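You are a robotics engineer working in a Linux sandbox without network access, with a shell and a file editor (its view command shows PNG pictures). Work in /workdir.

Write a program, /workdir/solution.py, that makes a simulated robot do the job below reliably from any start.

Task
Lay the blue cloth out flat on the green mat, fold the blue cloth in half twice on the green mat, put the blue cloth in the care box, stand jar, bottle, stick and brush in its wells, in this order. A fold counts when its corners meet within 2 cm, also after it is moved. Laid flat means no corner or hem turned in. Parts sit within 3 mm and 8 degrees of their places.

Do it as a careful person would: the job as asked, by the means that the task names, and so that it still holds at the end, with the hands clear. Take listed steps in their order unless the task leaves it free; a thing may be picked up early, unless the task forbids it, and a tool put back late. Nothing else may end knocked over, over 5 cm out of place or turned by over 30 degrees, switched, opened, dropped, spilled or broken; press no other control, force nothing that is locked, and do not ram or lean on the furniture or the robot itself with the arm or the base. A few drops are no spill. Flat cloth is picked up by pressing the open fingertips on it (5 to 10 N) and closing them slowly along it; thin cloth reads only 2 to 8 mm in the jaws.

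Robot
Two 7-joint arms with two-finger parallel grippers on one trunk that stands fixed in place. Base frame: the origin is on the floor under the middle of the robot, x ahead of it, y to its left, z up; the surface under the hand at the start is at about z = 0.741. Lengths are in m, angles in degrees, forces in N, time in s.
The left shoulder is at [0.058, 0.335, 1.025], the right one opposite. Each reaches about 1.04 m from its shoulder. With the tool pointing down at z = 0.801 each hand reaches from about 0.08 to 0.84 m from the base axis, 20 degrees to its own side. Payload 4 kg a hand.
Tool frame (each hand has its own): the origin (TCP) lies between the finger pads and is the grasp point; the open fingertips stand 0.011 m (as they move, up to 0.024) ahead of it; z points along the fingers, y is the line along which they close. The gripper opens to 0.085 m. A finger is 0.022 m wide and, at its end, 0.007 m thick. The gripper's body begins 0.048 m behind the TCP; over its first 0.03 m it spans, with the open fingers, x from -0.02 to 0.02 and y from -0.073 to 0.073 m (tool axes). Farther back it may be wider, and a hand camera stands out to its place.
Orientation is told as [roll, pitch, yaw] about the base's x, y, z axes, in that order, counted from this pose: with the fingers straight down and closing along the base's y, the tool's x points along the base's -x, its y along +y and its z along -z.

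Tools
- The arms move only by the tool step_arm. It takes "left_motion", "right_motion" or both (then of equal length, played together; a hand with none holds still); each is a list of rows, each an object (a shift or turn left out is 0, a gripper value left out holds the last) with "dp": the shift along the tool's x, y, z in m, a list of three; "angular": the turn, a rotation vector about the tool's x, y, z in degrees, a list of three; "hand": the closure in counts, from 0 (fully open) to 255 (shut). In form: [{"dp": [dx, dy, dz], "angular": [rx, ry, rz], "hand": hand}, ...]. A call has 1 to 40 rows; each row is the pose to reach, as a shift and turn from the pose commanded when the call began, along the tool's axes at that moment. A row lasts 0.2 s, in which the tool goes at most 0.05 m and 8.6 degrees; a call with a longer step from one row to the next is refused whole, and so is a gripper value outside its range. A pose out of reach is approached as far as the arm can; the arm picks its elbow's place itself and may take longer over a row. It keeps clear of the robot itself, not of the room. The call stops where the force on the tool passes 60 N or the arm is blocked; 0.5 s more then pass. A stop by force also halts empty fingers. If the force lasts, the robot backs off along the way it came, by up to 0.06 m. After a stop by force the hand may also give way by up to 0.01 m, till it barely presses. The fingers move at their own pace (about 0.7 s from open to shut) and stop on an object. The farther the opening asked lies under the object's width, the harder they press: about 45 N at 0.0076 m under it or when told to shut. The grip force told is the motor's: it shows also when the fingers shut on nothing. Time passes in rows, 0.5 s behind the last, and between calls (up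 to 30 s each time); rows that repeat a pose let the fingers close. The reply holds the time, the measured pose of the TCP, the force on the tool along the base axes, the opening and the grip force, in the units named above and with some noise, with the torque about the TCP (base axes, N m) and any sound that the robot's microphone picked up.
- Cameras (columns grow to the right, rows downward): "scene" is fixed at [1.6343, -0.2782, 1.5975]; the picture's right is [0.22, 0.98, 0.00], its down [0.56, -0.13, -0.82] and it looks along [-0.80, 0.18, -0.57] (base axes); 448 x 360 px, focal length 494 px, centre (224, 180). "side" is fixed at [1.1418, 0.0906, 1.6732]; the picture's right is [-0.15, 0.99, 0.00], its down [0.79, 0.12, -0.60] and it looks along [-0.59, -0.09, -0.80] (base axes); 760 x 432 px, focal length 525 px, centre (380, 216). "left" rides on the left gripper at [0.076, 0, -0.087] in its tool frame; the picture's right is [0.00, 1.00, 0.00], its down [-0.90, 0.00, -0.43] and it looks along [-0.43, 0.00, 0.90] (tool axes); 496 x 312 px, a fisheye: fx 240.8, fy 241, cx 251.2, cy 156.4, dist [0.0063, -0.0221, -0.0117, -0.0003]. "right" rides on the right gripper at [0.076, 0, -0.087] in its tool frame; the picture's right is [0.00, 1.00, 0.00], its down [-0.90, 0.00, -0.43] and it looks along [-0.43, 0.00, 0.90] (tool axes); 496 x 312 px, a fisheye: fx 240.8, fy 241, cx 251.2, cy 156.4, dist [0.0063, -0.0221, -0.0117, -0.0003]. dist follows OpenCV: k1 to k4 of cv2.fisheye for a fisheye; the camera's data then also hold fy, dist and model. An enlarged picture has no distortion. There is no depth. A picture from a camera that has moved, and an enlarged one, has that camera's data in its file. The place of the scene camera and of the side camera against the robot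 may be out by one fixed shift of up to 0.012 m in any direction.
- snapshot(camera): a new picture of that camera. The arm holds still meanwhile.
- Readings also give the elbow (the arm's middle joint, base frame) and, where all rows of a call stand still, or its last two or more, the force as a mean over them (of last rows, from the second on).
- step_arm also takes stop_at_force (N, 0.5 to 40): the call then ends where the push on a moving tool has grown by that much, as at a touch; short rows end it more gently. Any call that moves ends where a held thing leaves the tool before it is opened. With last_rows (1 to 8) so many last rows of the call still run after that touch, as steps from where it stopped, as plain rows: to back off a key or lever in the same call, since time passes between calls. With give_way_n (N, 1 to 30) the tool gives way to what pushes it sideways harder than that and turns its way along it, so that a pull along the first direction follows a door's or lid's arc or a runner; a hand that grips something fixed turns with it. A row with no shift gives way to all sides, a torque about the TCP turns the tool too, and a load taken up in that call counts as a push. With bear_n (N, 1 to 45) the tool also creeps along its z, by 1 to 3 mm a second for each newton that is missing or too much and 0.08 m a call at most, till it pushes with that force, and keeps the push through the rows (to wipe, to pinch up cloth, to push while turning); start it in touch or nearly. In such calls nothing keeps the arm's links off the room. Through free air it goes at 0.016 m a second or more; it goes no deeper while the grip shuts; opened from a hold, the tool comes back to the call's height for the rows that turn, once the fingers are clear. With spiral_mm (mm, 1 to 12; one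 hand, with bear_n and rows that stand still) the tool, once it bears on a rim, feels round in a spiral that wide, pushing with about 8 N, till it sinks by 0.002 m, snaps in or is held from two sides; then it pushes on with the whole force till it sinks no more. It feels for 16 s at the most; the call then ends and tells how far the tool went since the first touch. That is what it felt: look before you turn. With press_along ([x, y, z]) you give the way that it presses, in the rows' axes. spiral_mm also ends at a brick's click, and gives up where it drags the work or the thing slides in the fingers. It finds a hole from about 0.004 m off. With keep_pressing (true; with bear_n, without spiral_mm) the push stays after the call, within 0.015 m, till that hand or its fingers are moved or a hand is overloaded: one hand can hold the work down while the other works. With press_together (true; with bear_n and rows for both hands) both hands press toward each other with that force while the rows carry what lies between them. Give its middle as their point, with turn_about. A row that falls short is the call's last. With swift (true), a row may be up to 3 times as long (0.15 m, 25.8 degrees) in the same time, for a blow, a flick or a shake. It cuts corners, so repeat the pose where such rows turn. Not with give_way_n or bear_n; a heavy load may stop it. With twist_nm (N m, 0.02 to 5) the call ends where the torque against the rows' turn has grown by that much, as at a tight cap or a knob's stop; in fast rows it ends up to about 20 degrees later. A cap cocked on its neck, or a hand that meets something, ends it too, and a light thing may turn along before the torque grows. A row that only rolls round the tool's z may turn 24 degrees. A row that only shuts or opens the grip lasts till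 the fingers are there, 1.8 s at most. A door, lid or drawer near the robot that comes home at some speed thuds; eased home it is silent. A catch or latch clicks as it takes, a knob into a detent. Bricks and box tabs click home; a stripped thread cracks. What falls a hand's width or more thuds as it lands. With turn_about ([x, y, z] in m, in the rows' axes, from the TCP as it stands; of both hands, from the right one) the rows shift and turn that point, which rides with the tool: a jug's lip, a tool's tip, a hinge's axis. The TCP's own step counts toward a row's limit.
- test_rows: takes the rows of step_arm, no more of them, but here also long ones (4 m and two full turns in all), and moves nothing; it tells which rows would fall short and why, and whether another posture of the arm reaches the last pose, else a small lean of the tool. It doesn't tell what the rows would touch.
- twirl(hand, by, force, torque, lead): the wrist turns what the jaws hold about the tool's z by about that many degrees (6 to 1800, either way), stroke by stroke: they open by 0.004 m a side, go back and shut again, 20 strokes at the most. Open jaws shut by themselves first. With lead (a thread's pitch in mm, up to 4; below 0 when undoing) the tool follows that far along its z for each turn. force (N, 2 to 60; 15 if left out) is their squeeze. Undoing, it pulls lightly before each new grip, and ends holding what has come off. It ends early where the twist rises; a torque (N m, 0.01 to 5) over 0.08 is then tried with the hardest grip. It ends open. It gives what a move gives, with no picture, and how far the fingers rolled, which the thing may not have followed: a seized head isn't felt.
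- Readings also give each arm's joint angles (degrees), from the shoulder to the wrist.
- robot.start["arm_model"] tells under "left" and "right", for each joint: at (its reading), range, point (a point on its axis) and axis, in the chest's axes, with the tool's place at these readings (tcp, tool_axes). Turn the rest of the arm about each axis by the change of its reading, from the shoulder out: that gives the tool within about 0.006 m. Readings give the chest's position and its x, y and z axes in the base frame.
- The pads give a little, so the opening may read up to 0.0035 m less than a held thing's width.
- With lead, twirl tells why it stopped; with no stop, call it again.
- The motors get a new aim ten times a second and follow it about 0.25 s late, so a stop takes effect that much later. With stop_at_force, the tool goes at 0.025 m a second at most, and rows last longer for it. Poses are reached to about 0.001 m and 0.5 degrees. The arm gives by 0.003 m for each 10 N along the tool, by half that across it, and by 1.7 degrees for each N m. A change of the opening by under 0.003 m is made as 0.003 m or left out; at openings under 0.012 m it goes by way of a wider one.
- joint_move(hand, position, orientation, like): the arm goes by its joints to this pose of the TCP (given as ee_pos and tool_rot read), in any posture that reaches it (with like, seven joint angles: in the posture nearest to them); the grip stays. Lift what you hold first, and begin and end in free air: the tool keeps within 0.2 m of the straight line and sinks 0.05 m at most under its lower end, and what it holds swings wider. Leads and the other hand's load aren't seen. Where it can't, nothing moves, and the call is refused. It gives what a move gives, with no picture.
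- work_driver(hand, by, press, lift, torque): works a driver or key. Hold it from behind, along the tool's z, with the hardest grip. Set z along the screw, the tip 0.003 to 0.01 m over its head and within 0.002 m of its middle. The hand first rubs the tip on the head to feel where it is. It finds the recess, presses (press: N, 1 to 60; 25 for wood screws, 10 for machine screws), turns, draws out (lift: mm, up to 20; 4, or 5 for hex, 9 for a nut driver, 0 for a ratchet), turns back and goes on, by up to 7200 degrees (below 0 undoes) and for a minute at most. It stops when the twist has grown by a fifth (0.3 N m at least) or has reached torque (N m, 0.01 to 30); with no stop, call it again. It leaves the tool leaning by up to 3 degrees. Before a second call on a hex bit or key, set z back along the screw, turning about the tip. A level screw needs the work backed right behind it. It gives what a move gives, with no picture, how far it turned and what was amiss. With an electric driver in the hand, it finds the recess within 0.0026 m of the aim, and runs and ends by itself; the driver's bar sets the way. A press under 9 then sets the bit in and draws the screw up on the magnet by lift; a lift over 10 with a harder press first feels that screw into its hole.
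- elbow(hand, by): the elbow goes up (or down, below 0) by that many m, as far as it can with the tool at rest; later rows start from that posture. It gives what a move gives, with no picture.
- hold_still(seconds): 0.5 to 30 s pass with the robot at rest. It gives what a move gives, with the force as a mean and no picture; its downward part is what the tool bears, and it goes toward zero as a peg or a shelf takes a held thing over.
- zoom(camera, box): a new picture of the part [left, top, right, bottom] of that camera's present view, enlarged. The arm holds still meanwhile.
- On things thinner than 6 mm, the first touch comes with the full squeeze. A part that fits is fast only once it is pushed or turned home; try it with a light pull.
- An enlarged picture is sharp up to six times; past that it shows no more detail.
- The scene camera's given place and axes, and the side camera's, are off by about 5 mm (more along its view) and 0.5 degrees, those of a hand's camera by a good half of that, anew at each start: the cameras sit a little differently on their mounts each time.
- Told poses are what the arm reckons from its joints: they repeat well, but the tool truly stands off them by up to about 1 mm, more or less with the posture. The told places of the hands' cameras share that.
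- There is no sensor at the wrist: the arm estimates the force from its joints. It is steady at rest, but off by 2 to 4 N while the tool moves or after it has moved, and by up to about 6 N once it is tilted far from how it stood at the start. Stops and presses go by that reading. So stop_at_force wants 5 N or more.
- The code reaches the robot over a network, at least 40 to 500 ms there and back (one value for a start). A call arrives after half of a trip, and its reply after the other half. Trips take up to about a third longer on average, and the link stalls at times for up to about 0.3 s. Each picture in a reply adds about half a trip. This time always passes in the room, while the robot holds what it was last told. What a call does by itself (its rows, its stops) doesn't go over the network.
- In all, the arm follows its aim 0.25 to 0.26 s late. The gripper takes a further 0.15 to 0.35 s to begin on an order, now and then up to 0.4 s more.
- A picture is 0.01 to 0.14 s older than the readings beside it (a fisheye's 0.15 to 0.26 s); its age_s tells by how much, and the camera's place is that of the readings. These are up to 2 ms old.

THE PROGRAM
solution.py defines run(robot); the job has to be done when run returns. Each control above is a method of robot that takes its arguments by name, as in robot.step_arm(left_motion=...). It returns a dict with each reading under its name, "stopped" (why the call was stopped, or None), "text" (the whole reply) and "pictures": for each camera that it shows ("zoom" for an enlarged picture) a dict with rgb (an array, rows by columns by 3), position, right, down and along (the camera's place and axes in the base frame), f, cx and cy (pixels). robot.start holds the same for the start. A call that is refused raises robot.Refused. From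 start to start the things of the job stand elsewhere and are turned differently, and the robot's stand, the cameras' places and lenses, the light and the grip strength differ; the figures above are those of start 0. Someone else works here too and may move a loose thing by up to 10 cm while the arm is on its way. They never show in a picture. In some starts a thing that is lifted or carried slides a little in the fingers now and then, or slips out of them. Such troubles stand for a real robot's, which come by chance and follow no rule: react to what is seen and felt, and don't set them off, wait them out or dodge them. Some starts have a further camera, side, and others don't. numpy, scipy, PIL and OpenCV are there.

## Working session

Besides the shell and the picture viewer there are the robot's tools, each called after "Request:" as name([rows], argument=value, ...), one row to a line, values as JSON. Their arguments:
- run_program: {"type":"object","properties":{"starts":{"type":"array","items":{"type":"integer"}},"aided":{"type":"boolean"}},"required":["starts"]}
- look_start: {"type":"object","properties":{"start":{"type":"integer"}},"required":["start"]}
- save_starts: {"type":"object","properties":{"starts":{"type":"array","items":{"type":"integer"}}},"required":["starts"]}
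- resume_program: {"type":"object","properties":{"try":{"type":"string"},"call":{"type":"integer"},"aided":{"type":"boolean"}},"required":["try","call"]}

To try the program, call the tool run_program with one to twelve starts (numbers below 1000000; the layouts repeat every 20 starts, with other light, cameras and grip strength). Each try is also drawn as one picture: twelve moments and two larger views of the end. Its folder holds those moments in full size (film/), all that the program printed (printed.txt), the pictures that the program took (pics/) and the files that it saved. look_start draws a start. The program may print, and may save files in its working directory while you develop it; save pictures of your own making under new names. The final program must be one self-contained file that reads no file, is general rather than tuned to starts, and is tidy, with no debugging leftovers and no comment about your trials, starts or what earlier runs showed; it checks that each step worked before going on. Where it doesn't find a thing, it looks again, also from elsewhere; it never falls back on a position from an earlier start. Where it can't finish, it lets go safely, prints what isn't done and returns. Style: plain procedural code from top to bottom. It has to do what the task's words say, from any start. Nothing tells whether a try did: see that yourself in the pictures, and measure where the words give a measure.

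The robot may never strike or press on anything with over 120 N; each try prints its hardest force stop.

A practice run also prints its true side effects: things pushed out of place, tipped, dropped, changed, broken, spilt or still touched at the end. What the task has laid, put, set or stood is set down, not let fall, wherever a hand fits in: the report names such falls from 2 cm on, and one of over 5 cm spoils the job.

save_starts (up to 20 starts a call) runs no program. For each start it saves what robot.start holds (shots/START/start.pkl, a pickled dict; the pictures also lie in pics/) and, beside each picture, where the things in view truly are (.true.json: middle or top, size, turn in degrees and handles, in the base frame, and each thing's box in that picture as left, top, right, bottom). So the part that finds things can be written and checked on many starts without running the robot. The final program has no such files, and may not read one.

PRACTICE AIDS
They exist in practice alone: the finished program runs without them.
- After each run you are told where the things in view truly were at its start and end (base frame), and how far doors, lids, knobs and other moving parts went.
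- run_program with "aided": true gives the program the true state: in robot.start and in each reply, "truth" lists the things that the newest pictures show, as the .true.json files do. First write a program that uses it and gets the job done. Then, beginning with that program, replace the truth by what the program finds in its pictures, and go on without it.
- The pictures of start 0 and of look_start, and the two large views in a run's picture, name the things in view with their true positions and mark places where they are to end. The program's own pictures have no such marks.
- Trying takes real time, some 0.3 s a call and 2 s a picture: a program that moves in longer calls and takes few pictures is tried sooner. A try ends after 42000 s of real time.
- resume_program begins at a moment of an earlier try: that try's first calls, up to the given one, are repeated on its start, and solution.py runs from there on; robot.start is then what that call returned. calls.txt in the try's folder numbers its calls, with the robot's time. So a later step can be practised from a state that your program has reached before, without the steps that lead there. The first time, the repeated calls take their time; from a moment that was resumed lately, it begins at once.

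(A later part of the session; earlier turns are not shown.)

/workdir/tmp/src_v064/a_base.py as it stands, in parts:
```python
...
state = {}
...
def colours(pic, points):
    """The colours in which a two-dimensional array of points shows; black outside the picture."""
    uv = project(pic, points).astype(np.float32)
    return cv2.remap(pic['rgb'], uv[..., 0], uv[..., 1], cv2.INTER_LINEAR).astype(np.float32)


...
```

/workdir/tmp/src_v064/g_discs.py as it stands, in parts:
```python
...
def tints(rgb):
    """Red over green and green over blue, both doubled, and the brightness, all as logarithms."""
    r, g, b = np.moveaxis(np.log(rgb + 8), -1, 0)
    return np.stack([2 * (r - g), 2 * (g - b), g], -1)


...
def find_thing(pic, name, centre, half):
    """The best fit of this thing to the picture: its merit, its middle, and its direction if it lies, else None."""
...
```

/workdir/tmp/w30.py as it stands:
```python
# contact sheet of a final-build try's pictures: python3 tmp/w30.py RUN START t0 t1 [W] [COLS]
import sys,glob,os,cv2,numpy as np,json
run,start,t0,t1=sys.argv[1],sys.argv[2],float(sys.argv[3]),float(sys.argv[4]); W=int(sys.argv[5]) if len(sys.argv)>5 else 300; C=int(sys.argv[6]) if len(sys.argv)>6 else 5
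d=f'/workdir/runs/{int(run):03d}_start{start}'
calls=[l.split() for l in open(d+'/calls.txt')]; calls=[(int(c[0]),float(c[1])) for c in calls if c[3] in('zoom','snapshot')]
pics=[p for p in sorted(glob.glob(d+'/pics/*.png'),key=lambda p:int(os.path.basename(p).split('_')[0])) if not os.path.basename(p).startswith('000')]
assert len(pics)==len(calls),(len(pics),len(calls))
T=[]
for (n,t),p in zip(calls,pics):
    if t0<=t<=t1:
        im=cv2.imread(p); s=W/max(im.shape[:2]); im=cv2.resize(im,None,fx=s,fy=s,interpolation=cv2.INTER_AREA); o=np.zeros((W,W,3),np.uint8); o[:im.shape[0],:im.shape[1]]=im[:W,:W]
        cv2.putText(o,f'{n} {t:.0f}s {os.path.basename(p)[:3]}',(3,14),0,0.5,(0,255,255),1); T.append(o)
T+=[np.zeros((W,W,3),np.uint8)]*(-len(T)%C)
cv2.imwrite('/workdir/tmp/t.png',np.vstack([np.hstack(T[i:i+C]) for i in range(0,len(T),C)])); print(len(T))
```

```bash
cd /workdir; python3 tmp/w30.py 64 275 425 600 260 6; tail -50 runs/064_start275/calls.txt | cut -c1-100 | tr '\n' ';'
```

```text
24
198 428.4 s step_arm;199 433.4 s step_arm;200 434.8 s step_arm;201 436.4 s step_arm;202 437.8 s step_arm;203 438.1 s zoom;204 441.1 s step_arm;205 441.4 s zoom;206 443.9 s step_arm;207 444.2 s zoom;208 448.1 s step_arm;209 448.5 s zoom;210 452.4 s step_arm;211 452.7 s zoom;212 455.7 s step_arm;213 455.9 s zoom;214 458.7 s step_arm;215 459.0 s zoom;216 462.2 s step_arm;217 462.5 s zoom;218 466.2 s step_arm;219 466.5 s zoom;220 469.9 s step_arm;221 472.0 s step_arm;222 472.3 s zoom;223 474.8 s step_arm;224 475.1 s zoom;225 478.0 s step_arm;226 478.3 s zoom;227 481.5 s step_arm;228 481.8 s zoom;229 484.6 s step_arm;230 484.9 s zoom;231 488.1 s step_arm;232 488.4 s zoom;233 491.1 s step_arm;234 491.4 s zoom;235 495.5 s step_arm;236 495.9 s zoom;237 499.3 s step_arm;238 499.6 s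 zoom;239 502.1 s step_arm;240 502.4 s zoom;241 505.1 s elbow;242 507.5 s step_arm;243 507.8 s zoom;244 511.3 s step_arm;245 511.5 s zoom;246 514.5 s elbow;247 517.5 s step_arm;
```

View /workdir/tmp/t.png

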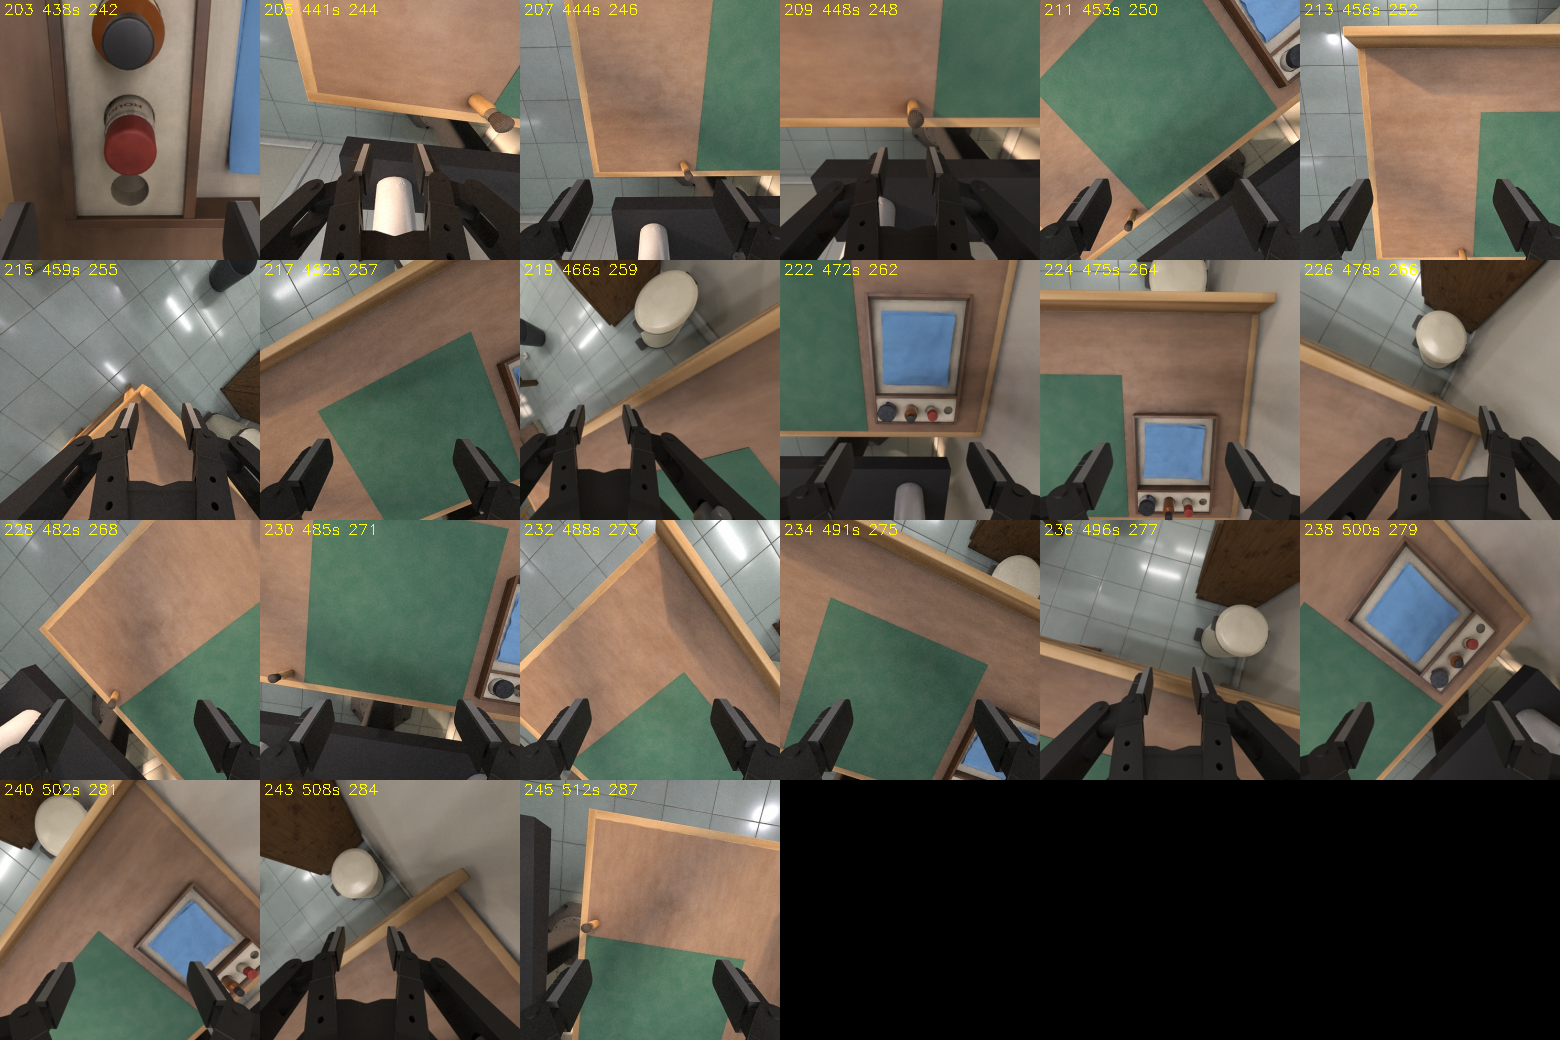

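```bash
cd /workdir; diff solution.py tmp/solution_v064.py && echo same; cat src/g_discs.py
```

```text
same

# ---------------------------------------------------------------- seeing the things and their wells

# Each thing from its foot up: the height at which a band ends, its radius and the colours that it may show.
THINGS = {'jar': ((0.033, 0.0215, 'cream navy print'), (0.045, 0.0215, 'black')),
          'bottle': ((0.044, 0.015, 'amber tan cream'), (0.057, 0.0135, 'amber'), (0.074, 0.009, 'black')),
          'stick': ((0.04, 0.0125, 'cream'), (0.058, 0.012, 'red')),
          'brush': ((0.043, 0.01, 'tan'), (0.052, 0.0085, ''), (0.073, 0.009, 'bristle'))}
# The tints of each colour, from shaded to lit.
SHADES = {'black': ((0.05, 0.06, 3.3), (-0.01, -0.03, 5.0)), 'navy': ((-0.3, -0.4, 3.4), (-0.25, -0.3, 4.3)),
          'cream': ((0.12, 0.36, 4.4), (0.1, 0.28, 5.6)), 'amber': ((0.95, 0.95, 3.6), (1.1, 1.25, 4.5)),
          'red': ((1.65, 0.45, 3.6), (1.15, 0.18, 4.8)), 'tan': ((0.62, 0.88, 4.0), (0.45, 0.7, 5.25)),
          'bristle': ((0.3, 0.4, 3.5), (0.22, 0.26, 4.55)), 'wood': ((0.42, 0.45, 4.3), (0.42, 0.39, 5.2)),
          'print': ((-0.46, -0.72, 4.45), (0.0, -0.04, 5.55))}
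WELLS = {'jar': 0.022, 'bottle': 0.016, 'stick': 0.0135, 'brush': 0.011}       # radii
WELL_TOP, WELL_FLOOR, BOX_FLOOR = 0.027, 0.009, 0.006                          # heights above the table
CELL = 0.00125                                                                 # of the plan views for these


def width_of(name):
    return 2 * THINGS[name][0][1]


def height_of(name):
    return THINGS[name][-1][0]


def tints(rgb):
    """Red over green and green over blue, both doubled, and the brightness, all as logarithms."""
    r, g, b = np.moveaxis(np.log(rgb + 8), -1, 0)
    return np.stack([2 * (r - g), 2 * (g - b), g], -1)


def likeness(image, names):
    """How near each cell of an image of tints comes to one of these colours, from 0 to 1."""
    best = 0
    for name in names.split():
        shaded, lit = np.array(SHADES[name], np.float32)
        share = np.clip((image[..., 2:] - shaded[2]) / (lit[2] - shaded[2]), 0, 1)
        slack = 0.09 + 0.08 * norm(shaded[:2])
        best = np.maximum(best, np.exp(-0.5 * (norm(image - shaded - share * (lit - shaded)) / slack) ** 2))
    return best


def band_maps(view, name):
    """For each band of a thing, numbered from 1, how surely each cell of the view shows it."""
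    image = cv2.GaussianBlur(tints(view), (0, 0), 0.7)
    coarse = cv2.medianBlur(np.clip(view[::4, ::4], 0, 255).astype(np.uint8), 15)
    contrast = norm((image - tints(cv2.resize(coarse, view.shape[1::-1]).astype(np.float32))) * [1, 1, 0.6])
    rival = np.maximum(np.exp(-0.5 * (contrast / 0.13) ** 2), 0.25 * likeness(image, 'wood')).astype(np.float32) + 0.03
    unseen = ndimage.binary_dilation(view.min(-1) == 0, iterations=2)
    fits = {k: likeness(image, band[2]) for k, band in enumerate(THINGS[name], 1) if band[2]}
    return {k: np.where(unseen, np.float32(0.3), fit / (fit + rival)) for k, fit in fits.items()}


def fall_on(eye, rays, z):
    return eye[:2] + rays[..., :2] * ((z - eye[2]) / rays[..., 2:])


def sketch(eye, name, middle, axis, origin, size):
    """The bands of a thing, numbered from 1, as they fall on the table when seen from the eye."""
    across = along(np.cross(axis, [0.01, 0, 1]))
    circle = unit(np.arange(0, 360, 22.5)).T @ [across, np.cross(axis, across)]
    ends = np.r_[0, [band[0] for band in THINGS[name]]] - height_of(name) / 2
    labels = np.zeros((size, size), np.uint8)
    for k in sorted(range(len(ends) - 1), key=lambda k: -norm(middle + axis * ends[k] - eye)):
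        points = np.vstack([middle + axis * end + THINGS[name][k][1] * circle for end in ends[k:k + 2]])
        cells = (fall_on(eye, points - eye, state['table']) - origin) / CELL
        cv2.fillConvexPoly(labels, cv2.convexHull(np.round(cells[:, ::-1]).astype(np.int32)), k + 1)
    return labels


def agreement(maps, labels, play):
    """For each small shift of a sketch, how well each band's colour fills it and keeps within it."""
    x, y, columns, rows = cv2.boundingRect(cv2.dilate(labels[play:-play, play:-play], np.ones((7, 7))))
    labels = labels[y + play:y + play + rows, x + play:x + play + columns]
    total, weights = 0, 1e-6
    for k, fit in maps.items():
        inner = (labels == k).astype(np.float32)
        outer = cv2.dilate(inner, np.ones((7, 7))) * (labels == 0)
        if inner.sum() > 20:
            pattern = inner / inner.sum() - (1 if k == max(maps) else 0.6) * outer / max(outer.sum(), 1)
            merit = cv2.matchTemplate(fit[y:y + rows + 2 * play, x:x + columns + 2 * play], pattern, cv2.TM_CCORR)
            total = total + np.sqrt(inner.sum()) * np.log(np.maximum(merit, 0) + 0.1)
            weights += np.sqrt(inner.sum())
    return np.exp(total / weights) - 0.1


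def from_edge(places):
    """How far these places lie inside the table's edges."""
    ahead, aside = (places - state['mat']).T
    return np.min([ahead + 0.212, 0.38 - ahead, 0.505 - abs(aside)], axis=0)


def could_be_thing(eye, ray):
    """Whether the ray passes low over the table, and not into an empty well."""
    low, rim, high = (fall_on(eye, ray, state['table'] + z) for z in (0, WELL_TOP, 0.07))
    return (from_edge(low) > -0.03 or from_edge(high) > 0) and all(
        norm(rim - place) > WELLS[name] for name, place in state['wells'].items() if name not in state['done'])


def doubt(name, place, turn):
    """How much it counts against a fit that the fingers have missed the thing in just that attitude."""
    misses = [there for other, there, lying in state['missed'] if other == name and (lying is None) == (turn is None)]
    return 0.08 * min(sum(norm(there - place) < 0.012 for there in misses), 2)


def find_thing(pic, name, centre, half):
    """The best fit of this thing to the picture: its merit, its middle, and its direction if it lies, else None."""
    eye, reach, play = pic['position'], 90, 8
    places = grid(centre, half + reach * CELL, CELL)
    maps = band_maps(plan(pic, places), name)
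    size = min(THINGS[name][-1][1], 0.014) / CELL
    blobs = cv2.GaussianBlur(maps[len(THINGS[name])], (0, 0), 0.6 * size)
    blobs -= cv2.GaussianBlur(blobs, (0, 0), 2 * size)
    peaks = np.argwhere((blobs > 0.15) & (blobs == ndimage.maximum_filter(blobs, 21)))
    peaks = [peak for peak in map(tuple, peaks) if np.abs(places[peak] - centre).max() < half - CELL
             and could_be_thing(eye, above(places[peak]) - eye)]
    peaks = sorted(peaks, key=lambda peak: -blobs[peak])[:5]
    fits = []
    for turn in (None, *range(0, 360, 10)):
        axis = np.array([0, 0, 1.0] if turn is None else [*unit(turn), 0])
        head, tall = axis * (height_of(name) / 2 - 0.006), height_of(name) if turn is None else width_of(name)
        for row, column in peaks:
            ray = above(places[row, column]) - eye
            z = ground(fall_on(eye, ray, state['table'] + WELL_TOP)) + tall / 2
            middle = above(fall_on(eye, ray, state['table'] + z + head[2]) - head[:2], z)
            labels = sketch(eye, name, middle, axis, places[row - reach, column - reach], 2 * reach + 1)
            window = np.s_[row - reach:row + reach + 1, column - reach:column + reach + 1]
            merit = agreement({k: fit[window] for k, fit in maps.items()}, labels, play) - 0.03 * (turn is not None)
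            shift = (np.array(np.unravel_index(merit.argmax(), merit.shape)) - play) * CELL
            place = middle[:2] + shift * (eye[2] - middle[2]) / (eye[2] - state['table'])
            if from_edge(place) > 0.002 * (turn is None):
                fits.append((merit.max(), place, turn))
    return max(fits, key=lambda fit: fit[0] - doubt(name, *fit[1:]), default=(0, centre, None))


def ring(image, radius, count=12):
    """For each cell of a plan view, the values at so many points on a circle round it."""
    return np.array([cv2.warpAffine(image, np.array([[1, 0, -dy], [0, 1, -dx]]), image.shape[1::-1])
                     for dx, dy in unit(np.arange(count) * 360 / count).T * radius / CELL])


def find_well(pic, name, centre, half):
    """Where the picture shows this thing's empty well; None if nowhere."""
    places = grid(centre, half, CELL)
    image = cv2.GaussianBlur(tints(plan(pic, places, WELL_TOP)), (0, 0), 0.5)
    inner, outer = ring(image, WELLS[name] - 0.0015), ring(image, WELLS[name] + 0.0015)
    score = np.sort(np.minimum(outer - inner, 0.5)[..., 2], 0)[1:9].mean(0)
    for band in (inner, outer):
        score -= np.maximum(norm(band.mean(0)[..., :2] - [0.12, 0.29]) - 0.25, 0)
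    return places[np.unravel_index(score.argmax(), score.shape)] if score.max() >= 0.25 else None


def rim_rays(pic, centre, radius, height):
    """Rays to the points at which the picture shows the edge of the disc that lies about there."""
    outward = unit(np.arange(0, 360, 7.5)).T
    radii = radius + np.linspace(-0.003, 0.003, 41)
    strips = plan(pic, centre + outward[:, None] * radii[:, None], height)
    slope = norm(ndimage.gaussian_filter(strips, (0.7, 3, 0), order=(0, 1, 0), mode=('wrap', 'nearest', 'nearest')))
    weight = np.maximum(slope - 0.6 * slope.max(1, keepdims=True), 1e-9)
    edge = centre + outward * (weight @ radii / weight.sum(1))[:, None]
    return np.array([above(point, height) for point in edge]) - pic['position']


def centred(pic, centre, radius, height):
    """The exact middle of the disc that lies about there."""
    for _ in range(2):
        points = fall_on(pic['position'], rim_rays(pic, centre, radius, height), state['table'] + height)
        centre = least_squares(lambda x: norm(points - x[:2]) - x[2], [*centre, radius], loss='cauchy',
                               f_scale=0.0003, x_scale=0.001).x[:2]
    return centre
```

```bash
cd /workdir; cat tmp/w31.py; echo ------; cat tmp/w43.py; echo -----; cat src/i_things.py
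```

```text
# cloth measures in every close-up of final-build tries: python3 tmp/w31.py RUN...
import sys,glob,os,json,cv2,numpy as np,importlib.util
spec=importlib.util.spec_from_file_location('S','/workdir/tmp/solution_v053.py'); S=importlib.util.module_from_spec(spec); spec.loader.exec_module(S)
S.state['table']=0.741
def load(p):
    j=json.load(open(p[:-4]+'.json')); j={k:np.array(v) if isinstance(v,list) else v for k,v in j.items()}; rgb=cv2.imread(p)[...,::-1].astype(np.float32)
    cl=(rgb[...,2]>245)&(rgb[...,0]<240); rgb[cl,2]=np.maximum(rgb[cl,2],1.25*rgb[cl,1]); j['rgb']=np.ascontiguousarray(rgb); return j
def one(d):
    out=[]
    for p in sorted(glob.glob(d+'/pics/*_zoom.png'),key=lambda p:int(os.path.basename(p).split('_')[0])):
        pic=load(p)
        if pic['position'][2]<1.0: continue
        c=S.fall_on(pic['position'],pic['along'],0.741); cl=S.cloth_in(pic,c)
        if not cl or not cl['whole']: continue
        a=cl['area']/S.HEM**2; n=os.path.basename(p)[:3]
        if a>0.85:
            k=np.argmin(S.quadrangle(cl)@S.unit(45)); m=np.roll(S.missing(cl),-k)
            out.append(f"{n}:{a:.2f}/t{S.threads(cl)[0].max()*1000:.0f}/"+','.join(f'{v*1000:.0f}' for v in m))
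        else: out.append(f'{n}:{a:.2f}')
    return os.path.basename(d)+' '+' '.join(out)
if __name__=='__main__':
    from multiprocessing import Pool
    ds=[d for r in sys.argv[1:] for d in sorted(glob.glob(f'/workdir/runs/{int(r):03d}_start*'))]
    for s in Pool(4).map(one,ds): print(s)
------
# finder on all logged pictures: python3 tmp/w43.py VARIANT
import sys; exec(open('/workdir/dev/srcmod.py').read())
from multiprocessing import Pool
cv2.setNumThreads(1)
NAMES={'jar':'polish jar','bottle':'dip bottle','stick':'rouge stick','brush':'dusting brush'}
src=open('/workdir/src/g_discs.py').read(); v=sys.argv[1]
if 'p' in v: src=src.replace("'cream navy'","'cream navy print'").replace("SHADES = {","SHADES = {'print': ((-0.46, -0.72, 4.45), (0.0, -0.04, 5.55)), ")
if 'f' in v: src=src.replace("fits = {k: likeness(image, band[2]) for k,","fits = {k: likeness(image, band[2]) + np.float32(0.012 * (k == 1)) for k,")
exec(src)
R=pickle.load(open('/workdir/tmp/things.pkl','rb'))
def one(d):
    L=off.load(d); out=[]
    for dd,i,ly in R:
        if dd!=d or not (ly or i%4==0): continue
        tag,p,t=L[i]; pic=fixed(p); state['missed']=[]
        wide='look_round' in tag
        if wide: centre=min((state['mat']+[a,b] for a in(-0.06,0.2) for b in(-0.33,0,0.33)),key=lambda c:norm(c-fall_on(pic['position'],pic['along'],0.74)))
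        else: centre=p['tcp'][:2]
        half=0.25 if wide else 0.16
        for n in NAMES:
            if n in state['done']: continue
            T=t.get(NAMES[n]); m,place,turn=find_thing(pic,n,centre,half)
            vis=False; ok=False
            if T:
                c=np.array(T['centre']); pts=c+np.array([[[0,0,0],[.025,0,0],[-.025,0,0],[0,.025,0],[0,-.025,0],[0,0,.02]]]); vis=bool((colours(pic,pts).sum(-1)>0).all()) and np.abs(c[:2]-centre).max()<half-0.04
                ok=norm(place-c[:2])<0.012 and (turn is not None)==(T['tilt']>60)
            out.append((d[-12:],i,n,wide,bool(T and T['tilt']>60),vis,ok,float(m),float(norm(place-np.array(T['centre'][:2]))) if T else 9))
    return out
O=sum(Pool(4).map(one,sorted({r[0] for r in R}),1),[]); pickle.dump(O,open(f'/workdir/tmp/find_{v}.pkl','wb'))
for n in NAMES:
    for ly in (False,True):
        S=[o for o in O if o[2]==n and o[4]==ly and o[5]]; g=np.array([o[7] for o in S if o[6]])
        print(v,n,'lying' if ly else 'stand',len(S),'right',len(g),'pct',np.percentile(g,[0,5,25,50]).round(2) if len(g) else '', 'wrong',sorted((round(o[7],2),o[0][-3:]) for o in S if not o[6])[::-1][:4])
    print('    false',sorted((round(o[7],2),o[0][-3:],o[1]) for o in O if o[2]==n and o[8]>0.04)[::-1][:6])
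print([(o[1],round(o[7],2),o[6]) for o in O if o[0].endswith('184') and o[2]=='jar' and o[4] and o[5]])
-----

# ---------------------------------------------------------------- standing the things in their wells

HOLD = 0.031            # fingertips above the foot of a standing thing
LEEWAY = 0.018          # opening beyond a thing's width
SLANT = 55              # lean of the hand that takes a lying thing to set it up
LOW = 0.016             # its fingertips from that thing's foot
CLEAR = 0.062           # foot of a thing carried over the box: above its walls even if it slides in the fingers


def relay():
    """The place on the mat, well off the table's edge, where things pass from hand to hand."""
    place = on_mat([0.49, state['mat'][1] - 0.02], 0.09)
    return place - max(norm(place - shoulder(RIGHT)[:2]) - 0.595, 0) * unit(bearing(RIGHT, place))


def note_things(pic, centre, half, least=0.47):
    """Take down where the picture shows the things that are not in their wells yet; tells which it shows."""
    fits = {name: find_thing(pic, name, centre, half) for name in THINGS if name not in state['done']}
    found = {name: (place, turn) for name, (merit, place, turn) in fits.items()
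             if (merit > least or merit > 0.33 and norm(state['things'].get(name, [place])[0] - place) < 0.015)
             and not any(other > merit and norm(there - place) < 0.02 for other, there, _ in fits.values())}
    peek('say', 'fits', *[(name, round(float(m), 2), turn, off_truth(name, p)) for name, (m, p, turn) in fits.items() if m > 0.3])
    state['things'].update(found)
    return found


def room(name, places, heading, extent):
    """The least gap between the other things and an oblong of this extent at any of these places."""
    axes = np.array([unit(heading), unit(heading + 90)])
    return min([norm(np.maximum(np.abs((there - np.atleast_2d(places)) @ axes.T) - extent, 0)).min()
                - (width_of(other) if turn is None else height_of(other)) / 2
                for other, (there, turn) in state['things'].items() if other != name] + [0.02])


def hold_pose(hand, name, place, heading, lean=0, foot=0.0):
    """Pose that holds the thing standing at this place."""
    q = make_pose(hand, above(place, foot + HOLD + 0.012), heading, lean * unit(heading))
    return backed(q, tips_ahead(width_of(name)) - TIP - 0.012)


def roomy_pose(hand, name, place):
    """The hold on a standing thing that also reaches the relay place and leaves the fingers most room, if any."""
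    best, choice = -np.inf, None
    for heading in bearing(hand, place) + np.arange(-90, 91, 10):
        leans = [lean for lean in sorted(range(-39, 40, 3), key=abs)
                 if all(within_reach(hand, hold_pose(hand, name, there, heading, lean, foot))
                        for there, foot in ((place, 0), (relay(), 0.04)))]
        if leans:
            merit = room(name, place, heading, [0.014, (width_of(name) + LEEWAY) / 2 + 0.02])
            merit -= 0.0005 * abs(leans[0]) + 0.00002 * abs(heading - bearing(hand, place))
            if merit > best:
                best, choice = merit, hold_pose(hand, name, place, heading, leans[0], ground(place))
    return choice


def has(hand, name):
    """Whether the shut fingers hold the thing by its body or by its two ends."""
    return min(abs(reading(hand, 'grip_width') - span) for span in (width_of(name), height_of(name))) < 0.005


def laden(hand):
    """Whether the shut fingers hold any part of a thing."""
    return reading(hand, 'grip_width') > 0.012


def take(hand, name, q):
    """Come down round the thing and shut the fingers on it; tells whether they have it."""
    lying = state['things'][name][1] is not None
    go(hand, raised(hand, q, width_of(name) + 0.01 if lying else height_of(name) - HOLD + 0.01), speed=0.1)
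    if not go(hand, q, speed=0.05, stop_at_force=8):
        if not lying or pose(hand)[2] > q[2] + 0.016:
            return False
        go(hand, shifted(pose(hand), 0, 0, 0.004), speed=0.05)
    set_grip([hand], 0)
    peek('say', 'take', hand, name, reading(hand, 'grip_width'), pose(hand)[2] - q[2], off_truth(name, q))
    return has(hand, name)


def release(hand, name):
    set_grip([hand], (reading(hand, 'grip_width') if has(hand, name) else width_of(name)) + 0.01)
    go(hand, backed(pose(hand), 0.065), speed=0.12)


def hazard(way):
    """The length of a way, of which the parts near the table's edges count many times."""
    return norm(np.diff(way[:, :2], axis=0)) @ (1 + 50 * np.maximum(0.14 - from_edge(way[1:, :2]), 0))


def bring(hand, name, goal):
    """Carry the thing low to a pose, round the other things or else over them; tells whether it is still held."""
    start, lying = pose(hand), state['things'][name][1] is not None
    extent = [0.055, 0.055] if lying else [width_of(name) / 2, width_of(name) / 2 + 0.016]
    vias = [shifted(start, *(far * unit(way))) for far in (0.002, 0.05, 0.1, 0.15, 0.2) for way in range(0, 360, 6)]
    ways = [np.vstack([np.linspace(start, via, 14), np.linspace(via, goal, 30)[1:]]) for via in vias
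            if from_edge(via[:2]) > 0 and within_reach(hand, via)]
    free = [way for way in ways if room(name, way[:, :2], start[3], extent) > 0.005]
    way = min(free or ways, key=lambda way: hazard(way) - 12 * room(name, way[:, :2], start[3], extent),
              default=np.linspace(start, goal, 30))
    feet = np.interp([off_box(q[:2]) for q in way], [0.06, 0.11], [CLEAR, 0.02]) if free else 0.105
    way[:, 2] = np.maximum(way[:, 2], state['table'] + feet + (0.004 if lying else HOLD))
    go(hand, *way, goal, speed=0.15, settle=1)
    return laden(hand)


def set_down(hand, name, q):
    if bring(hand, name, shifted(q, 0, 0, 0.04)):
        go(hand, shifted(q, 0, 0, -0.002), speed=0.015, stop_at_force=6)


def pass_on(hand, name):
    """Stand the thing on the relay place."""
    q = pose(hand)
    set_down(hand, name, hold_pose(hand, name, relay(), q[3], q[4:] @ unit(q[3]), 0.001))


def turn_round(hand, name):
    """Lay the lying thing on the relay place, square to the right arm."""
    q, out = pose(hand), bearing(hand, relay())
    heading = out + wrap(2 * (bearing(RIGHT, relay()) + 90 - out)) / 2
    lean = (q[4:] @ unit(q[3])) * unit(heading)
    q = make_pose(hand, above(relay(), 0.003 + 0.0002 * norm(lean)), heading, lean)
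    set_down(hand, name, backed(q, tips_ahead(reading(hand, 'grip_width')) - TIP))


def set_upright(hand, name):
    """Swing the lying thing up by a right angle and stand it on the mat."""
    q = pose(hand)
    end = np.r_[above(q, LOW), q[3], (SLANT - 90) * unit(q[3])]
    go(hand, shifted(q, 0, 0, 0.025), shifted(end, 0, 0, 0.025), shifted(end, 0, 0, 0.012), speed=0.1)
    if laden(hand):
        go(hand, shifted(end, 0, 0, -0.008), speed=0.012, stop_at_force=5)


def seat(name):
    """Feel the held thing down into its well; tells whether it went in."""
    q = hold_pose(RIGHT, name, state['wells'][name], pose(RIGHT)[3], foot=WELL_FLOOR)
    depth = WELL_TOP - WELL_FLOOR
    if not (has(RIGHT, name) and go(RIGHT, shifted(q, 0, 0, CLEAR - WELL_FLOOR), speed=0.1, settle=2)):
        return False
    go(RIGHT, shifted(q, 0, 0, depth + 0.025), speed=0.03, settle=1)
    peek('say', 'aim', name, pose(RIGHT)[:2] - q[:2], off_truth(name, q), well_error(name))
    go(RIGHT, shifted(q, 0, 0, -0.002), speed=0.012, stop_at_force=6)
    peek('say', 'down', pose(RIGHT)[:3] - q[:3], reading(RIGHT, 'contact_force'))
    if has(RIGHT, name) and pose(RIGHT)[2] > q[2] + depth - 0.007:
        step({RIGHT: [pose(RIGHT)] * 2}, bear_n=8, spiral_mm=3)
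        peek('say', 'spiral', pose(RIGHT)[:3] - q[:3], state['now']['stopped'])
    return has(RIGHT, name) and pose(RIGHT)[2] < q[2] + depth - 0.007


def follow_well(pic, name, play):
    """Move what is known of the box to where the picture shows this thing's well, within so much of its old place."""
    well = state['wells'][name]
    place = find_well(pic, name, well, WELLS[name] + play)
    state['well lost'] = place is None
    if place is not None:
        shift = centred(pic, place, WELLS[name], WELL_TOP) - well
        state['wells'] = {other: there + shift for other, there in state['wells'].items()}
        state['things'].update({other: (state['wells'][other], None) for other in state['done']})
        peek('say', 'well', play, shift)


def put_in_well(hand, name):
    """Centre the held thing by a second, crosswise grip, bring it beside its well, look, and put it in."""
    well, out = state['wells'][name], compartment()[1]
    q = make_pose(hand, [*state['things'][name][0], pose(hand)[2]], angle(out) + 90)
    set_grip([hand], width_of(name) + 0.01)
    go(hand, q, spin=80, speed=0.1, settle=1)
    set_grip([hand], 0)
    if not has(hand, name):
        return
    raise_elbows([hand])
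    beside = hold_pose(hand, name, well + 0.065 * out - 0.01 * square_to(out), q[3], foot=CLEAR)
    if not bring(hand, name, beside):
        return
    follow_well(close_up(hand, above(well, WELL_TOP), 0.05), name, 0.02)
    if (state['well lost'] or not seat(name)) and laden(hand):
        go(hand, hold_pose(hand, name, pose(hand), q[3], foot=CLEAR), beside, speed=0.08)
        pass_on(hand, name)


def in_well(name):
    """Whether the right hand, from over the well, sees the thing's top right above it."""
    well, (top, radius, _) = state['wells'][name], THINGS[name][-1]
    travel({RIGHT: hold_pose(RIGHT, name, well, pose(RIGHT)[3], foot=0.085)}, {RIGHT: 0.06}, settle=1, height=0.11)
    pic = close_up(RIGHT, above(well, 0.05), 0.06)
    place = centred(pic, well, radius, WELL_FLOOR + top)
    places = grid(well, 0.045, CELL)
    head = band_maps(plan(pic, places, WELL_FLOOR + top), name)[len(THINGS[name])]
    fill = head[norm(places - well) < 0.7 * radius].mean()
    peek('say', 'in well', name, fill, place - well, off_truth(name, well))
    return fill > 0.5 and norm(place - well) < 0.005


def off_walls(tip, heading, span):
    """How far the fingers keep from the box's walls when they are open round a thing of this span."""
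    middle, out = compartment()
    corners = tip + np.array([side * 0.011 * unit(heading) + finger * (span / 2 + gap) * unit(heading + 90)
                              for side in (-1, 1) for finger in (-1, 1) for gap in (0.005, 0.012, 0.019)])
    ahead, aside = np.array([out, square_to(out)]) @ (corners - middle).T
    return np.max([0.1 - np.maximum(abs(ahead), abs(aside)), abs(aside) - 0.107, abs(ahead + 0.036) - 0.143], 0).min()


def lying_grip(hand, name):
    """Pose and span of a grip on the lying thing: across its body or, where a wall is in the way, by its ends."""
    place, turn = state['things'][name]
    body = place + (0.026 - height_of(name) / 2) * unit(turn)
    grips = [(centre + slide * unit(heading), heading, span)
             for centre, heading, span in ((body, turn, width_of(name)), (place, turn + 90, height_of(name)))
             for slide in (0, -0.007, 0.007)]
    tip, heading, span = max(grips, key=lambda grip: min(off_walls(*grip), 0.003) * (ground(place) < WELL_TOP))
    out = bearing(hand, place) - 20 * SIGN[hand]
    q = reaching(hand, above(tip, max(ground(place) - 0.004, 0.003)), out + wrap(2 * (heading - out)) / 2)
    return backed(q, tips_ahead(span) - TIP), span


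def next_move(name):
    """The hand that is to take the thing, its pose (None if it cannot reach), the grip's span and what comes then."""
    place, turn = state['things'][name]
    hand = RIGHT if place[1] < relay()[1] + 0.06 else LEFT
    if turn is None:
        q = hold_pose(RIGHT, name, place, 0, foot=ground(place))
        if room(name, place, 0, [0.05, 0.05]) > 0.01 and within_reach(RIGHT, shifted(q, 0, 0, 0.1)):
            return RIGHT, q, width_of(name), put_in_well
        return hand, roomy_pose(hand, name, place), width_of(name), pass_on
    foot = place - unit(turn) * height_of(name) / 2
    q = make_pose(RIGHT, above(foot + LOW * unit(turn), PAD), turn + 180, -SLANT * unit(turn))
    if norm(place - relay()) < 0.08 and abs(abs(q[3] - bearing(RIGHT, place)) - 90) < 25 and within_reach(RIGHT, q):
        return RIGHT, q, width_of(name), set_upright
    return hand, *lying_grip(hand, name), turn_round


def reach_over(name):
    """Bring an open hand over the thing, searching for it if need be; tells the next move, or None."""
    hint, searches = state['things'].get(name, [state['mat'] + [0, 0.3]])[0], 0
    for _ in range(20):
        if name not in state['things']:
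            note_things(*look_round(hint, searches), 0.25, 0.47 if searches < 6 else 0.4)
            searches += 1
            continue
        place, turn = state['things'][name]
        hand, q, span, action = next_move(name)
        if q is None:
            return None
        hover = raised(hand, q, 0.075) if turn is None else reaching(hand, above(place, 0.11), q[3])
        other = other_than(hand)
        opening = span + LEEWAY + (0 if turn is None else 0.006)
        travel({hand: hover, other: rest_pose(other)}, grip={hand: opening}, settle=2, height=0.13)
        pic = close_up(hand, above(place, 0.03), 0.3)
        if name not in note_things(pic, place, 0.16):
            del state['things'][name]
            continue
        seen, lying = state['things'][name]
        if lying is None:
            top, radius, _ = THINGS[name][-1]
            seen = centred(pic, seen, radius, ground(seen) + top)
            state['things'][name] = seen, None
        same_way = (lying is None) == (turn is None) and abs(wrap((lying or 0) - (turn or 0))) < 15
        if same_way and norm(seen - place) < 0.015:
            raise_elbows([hand])
            return hand, shifted(q, *(seen - place)), action
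    return None


def stand_in_well(name):
    """Work the thing, wherever and however it lies, into the right hand and from there into its well."""
    for _ in range(16):
        if state['well lost']:
            follow_well(look_round(state['wells'][name], 0)[0], name, 0.13)
        found = reach_over(name)
        if found is None:
            break
        hand, q, action = found
        if take(hand, name, q):
            action(hand, name)
        else:
            state['missed'].append((name, *state['things'][name]))
        release(hand, name)
        state['things'][name] = backed(pose(hand), -0.065)[:2], None
        if action == put_in_well and norm(pose(hand)[:2] - state['wells'][name]) < 0.08 and in_well(name):
            state['things'][name] = state['wells'][name], None
            state['done'].append(name)
            return
    raise Trouble(f'the {name} could not be stood in its well')


def fill_wells():
    """Stand the things in their wells in their order, and look at each of them again when all are in."""
    check_box()
    for name in THINGS:
        stand_in_well(name)
    for name in THINGS:
        if not in_well(name):
            state['done'].remove(name)
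            stand_in_well(name)
```

```bash
cd /workdir; cat src/h_box.py | sed -n 1,80p; cat > tmp/w60.py <<'EOF'
# finder on the pictures of a try: python3 tmp/w60.py DIR name x y matx maty
import sys,glob,os,json
exec(open('/workdir/dev/srcmod.py').read())
def load(p):
    j=json.load(open(p[:-4]+'.json')); j={k:np.array(v) if isinstance(v,list) else v for k,v in j.items()}; rgb=cv2.imread(p)[...,::-1].astype(np.float32)
    cl=(rgb[...,2]>245)&(rgb[...,0]<240); rgb[cl,2]=np.maximum(rgb[cl,2],1.25*rgb[cl,1]); j['rgb']=np.ascontiguousarray(rgb); return j
state.update(table=0.741,mat=np.array([0.51,0.0]),wells={},done=[],missed=[])
ground=lambda p:0.0
T=np.array([0.32,0.244])
for p in sorted(glob.glob('/workdir/runs/064_start275/pics/*_zoom.png'),key=lambda p:int(os.path.basename(p).split('_')[0])):
    n=int(os.path.basename(p).split('_')[0])
    if n<240: continue
    pic=load(p)
    c=colours(pic,np.array([[[*T,0.741+z] for z in (0.01,0.02,0.035,0.06,0.073)]]))[0]
    if (c.sum(-1)==0).any(): continue
    m,place,turn=find_thing(pic,'brush',T,0.16)
    print(n,pic['position'].round(2),round(float(m),2),place.round(3),turn,tints(c).round(2).tolist())
EOF
python3 tmp/w60.py
```

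```text
# ---------------------------------------------------------------- the box

def look_round(hint, attempt):
    """Picture of a part of the table, and its middle: first the one round the hint, then others, then all askew."""
    patches = [state['mat'] + [ahead, aside] for ahead in (-0.06, 0.2) for aside in (-0.33, 0, 0.33)]
    patch = sorted(patches, key=lambda place: norm(place - hint))[attempt % len(patches)]
    hand, other = HANDS if patch[1] > state['mat'][1] - 0.1 else HANDS[::-1]
    heading = bearing(hand, patch) + SIGN[hand] * 50 * (attempt // len(patches))
    travel({hand: look_pose(hand, above(patch), 0.42, heading), other: rest_pose(other)}, {hand: FULL}, settle=1)
    return close_up(hand, above(patch), 0.27), patch


def note_wells(pic, centre, half):
    """Take down where the picture shows the wells, if it shows their whole row."""
    wells = {name: find_well(pic, name, centre, half) for name in WELLS}
    if any(place is None for place in wells.values()):
        return False
    gaps = np.diff(list(wells.values()), axis=0)
    if np.abs(norm(gaps) - 0.05).max() > 0.015 or norm(gaps.sum(0)) < 0.99 * norm(gaps).sum():
        return False
    state['wells'] = wells
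    return True


def compartment():
    """The middle of the cloth's compartment, and the direction in which it lies from the wells."""
    first, last = state['wells']['jar'], state['wells']['brush']
    row = along(first - last)
    return (first + last) / 2 + 0.006 * row - 0.14 * square_to(row), -square_to(row)


def off_box(place):
    """How far the place lies outside the box."""
    middle, out = compartment()
    return max(abs((place - middle) @ square_to(out)) - 0.107, abs((place - middle) @ out + 0.036) - 0.143)


def ground(place):
    """Height of what a thing would rest on at this place: the table, the wells' block or the stowed cloth."""
    middle, out = compartment()
    if off_box(place) > 0:
        return 0.0
    return WELL_TOP if (place - middle) @ out < -0.103 else BOX_FLOOR + 0.008


def refine_mount(views):
    """Correct the right camera's mount and the table's height till the wells of all these views coincide."""
    seen = []
    for pic in views:
        for k, (name, place) in enumerate(state['wells'].items()):
            place = find_well(pic, name, place, 0.03)
            if place is not None:
                place = centred(pic, place, WELLS[name], WELL_TOP)
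                seen.append((pic, k, WELLS[name], rim_rays(pic, place, WELLS[name], WELL_TOP)))
    if len(seen) < 9:
        return False
    spread = np.r_[[0.002] * 3, [0.004] * 3, 0.002, 0.0003]

    def misfit(x):
        parts = [x[:8] / spread]
        for pic, k, radius, rays in seen:
            rays = Rotation.from_rotvec(pic['axes'] @ x[3:6]).apply(rays)
            points = fall_on(pic['position'] + pic['axes'] @ x[:3], rays, state['table'] + WELL_TOP + x[6])
            parts.append(0.4 * np.arcsinh((norm(points - x[8 + 2 * k:10 + 2 * k]) - radius - x[7]) / 0.0002))
        return np.concatenate(parts)

    x = least_squares(misfit, np.r_[np.zeros(8), np.ravel(list(state['wells'].values()))], x_scale=0.001).x
    peek('say', 'refined', len(seen), x[:8], float(np.median(np.abs(misfit(x)))), x[8:] - np.tile(state['mat'], 4))
    state['mount'][RIGHT] = state['mount'][RIGHT] + x[:6]
    state['table'] += x[6]
    state['wells'] = dict(zip(WELLS, x[8:].reshape(-1, 2)))
    return True


def survey_box():
    """Find the box and look at its wells from three sides."""
    for attempt in range(12):
        if note_wells(*look_round(state['mat'] - [0, 0.3], attempt), 0.25):
            middle, views = state['wells']['bottle'], []
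244 [0.4  0.38 0.94] 0.37 [0.326 0.241] None [[0.7200000286102295, 0.9900000095367432, 5.099999904632568], [0.6700000166893005, 1.0199999809265137, 5.159999847412109], [0.6700000166893005, 0.8899999856948853, 5.179999828338623], [0.550000011920929, 0.5799999833106995, 4.400000095367432], [0.4000000059604645, 0.3199999928474426, 4.53000020980835]]
246 [0.53 0.33 1.15] 0.35 [0.303 0.249] None [[0.75, 1.090000033378601, 4.989999771118164], [0.7200000286102295, 1.0700000524520874, 5.059999942779541], [0.5099999904632568, 0.46000000834465027, 4.809999942779541], [0.4300000071525574, 0.3199999928474426, 4.630000114440918], [0.30000001192092896, 0.28999999165534973, 4.650000095367432]]
248 [0.38 0.25 0.96] 0.29 [0.319 0.246] None [[0.7200000286102295, 0.9300000071525574, 4.860000133514404], [0.6299999952316284, 0.6100000143051147, 4.630000114440918], [0.49000000953674316, 0.44999998807907104, 4.300000190734863], [0.41999998688697815, 0.4000000059604645, 4.289999961853027], [0.3499999940395355, 0.25999999046325684, 4.210000038146973]]
250 [0.45 0.   1.16] 0.62 [0.32  0.243] None [[0.5899999737739563, 0.8199999928474426, 4.369999885559082], [0.5699999928474426, 0.7599999904632568, 4.46999979019165], [0.20999999344348907, 0.5299999713897705, 4.539999961853027], [0.2800000011920929, 0.25, 4.210000038146973], [0.33000001311302185, 0.20999999344348907, 4.440000057220459]]
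268 [0.49 0.33 1.16] 0.35 [0.3   0.259] 140 [[0.7900000214576721, 1.0199999809265137, 5.019999980926514], [0.7400000095367432, 0.9100000262260437, 4.739999771118164], [0.5299999713897705, 0.47999998927116394, 4.340000152587891], [0.3700000047683716, 0.28999999165534973, 4.559999942779541], [0.3100000023841858, 0.27000001072883606, 4.369999885559082]]
271 [0.45 0.   1.16] 0.64 [0.323 0.246] None [[0.5600000023841858, 0.7599999904632568, 4.309999942779541], [0.5699999928474426, 0.8399999737739563, 4.400000095367432], [0.2199999988079071, 0.6200000047683716, 4.460000038146973], [0.25999999046325684, 0.20000000298023224, 3.9800000190734863], [0.20000000298023224, 0.18000000715255737, 4.409999847412109]]
273 [0.71 0.33 1.16] 0.33 [0.313 0.322] 310 [[-0.019999999552965164, 0.25, 3.700000047683716], [0.03999999910593033, 0.05999999865889549, 3.4800000190734863], [0.10999999940395355, 0.15000000596046448, 3.609999895095825], [0.20000000298023224, 0.05000000074505806, 3.7799999713897705], [0.10999999940395355, 0.019999999552965164, 3.819999933242798]]
287 [0.45 0.33 1.16] 0.38 [0.322 0.248] None [[0.6899999976158142, 0.9800000190734863, 5.090000152587891], [0.6600000262260437, 0.7699999809265137, 4.699999809265137], [0.4399999976158142, 0.41999998688697815, 4.429999828338623], [0.3700000047683716, 0.33000001311302185, 4.559999942779541], [0.25, 0.20999999344348907, 4.510000228881836]]
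```

```bash
cd /workdir; grep -n "balance\|gain" src/*.py | head -20; sed -n '/^def close_up/,/^def /p' src/*.py; sed -n '/^def balance/,/^def /p' src/*.py; python3 - <<'EOF'
import cv2,numpy as np
ims=[cv2.resize(cv2.imread(f'/workdir/runs/064_start275/pics/{n}_zoom.png'),(640,480)) for n in (244,248,246,250)]
cv2.imwrite('/workdir/tmp/t.png',np.vstack([np.hstack(ims[:2]),np.hstack(ims[2:])]))
EOF
```

```text
src/a_base.py:337:    """A hand camera's picture with its colours balanced, overexposed blue restored and its place corrected."""
src/a_base.py:339:    rgb = (pic['rgb'] * state['balance'][hand]).astype(np.float32)
src/b_survey.py:10:                  'mount': {hand: np.zeros(6) for hand in HANDS}, 'balance': {hand: 1 for hand in HANDS},
src/b_survey.py:94:        state['balance'][hand] = MAT_GREEN / np.median(seen, axis=0)
src/f_fold.py:155:    """Distance and slope, against one side of a corner, of the innermost hem that shows as a dark line."""
src/f_fold.py:197:    """Hang the twice folded cloth from the open side of its top layer and lay it down double again."""
src/g_discs.py:103:    """How much it counts against a fit that the fingers have missed the thing in just that attitude."""
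src/i_things.py:288:    """Stand the things in their wells in their order, and look at each of them again when all are in."""
src/j_run.py:52:    """Fold the doubled cloth again; gives it as it lies then, and whether its corners meet."""
src/j_run.py:75:    """Lay the cloth flat, fold it twice and stow it; open it again and begin anew where a step has spoilt it."""
def close_up(hand, target, radius):
    """Enlarged picture from a hand's camera of the ball round the target."""
    tcp, axes = tool(hand)
    lens = {**state['lens'][hand], 'position': tcp + axes @ CAMERA, 'right': axes @ [0, 1, 0],
            'down': axes @ [-0.902, 0, -0.431], 'along': axes @ [-0.431, 0, 0.902]}
    rows, columns = lens['rgb'].shape[:2]
    half = min(lens['f'] * np.arctan(radius / norm(target - lens['position'])), rows / 2)
    u, v = np.clip(project(lens, target), half, [columns - half, rows - half])
    box = [int(u - half), int(v - half), int(u + half), int(v + half)]
    return hand_picture(hand, call('zoom', camera=hand, box=box)['pictures']['zoom'])


def look_pose(hand, target, distance, heading=None, slant=(0, 0)):
```

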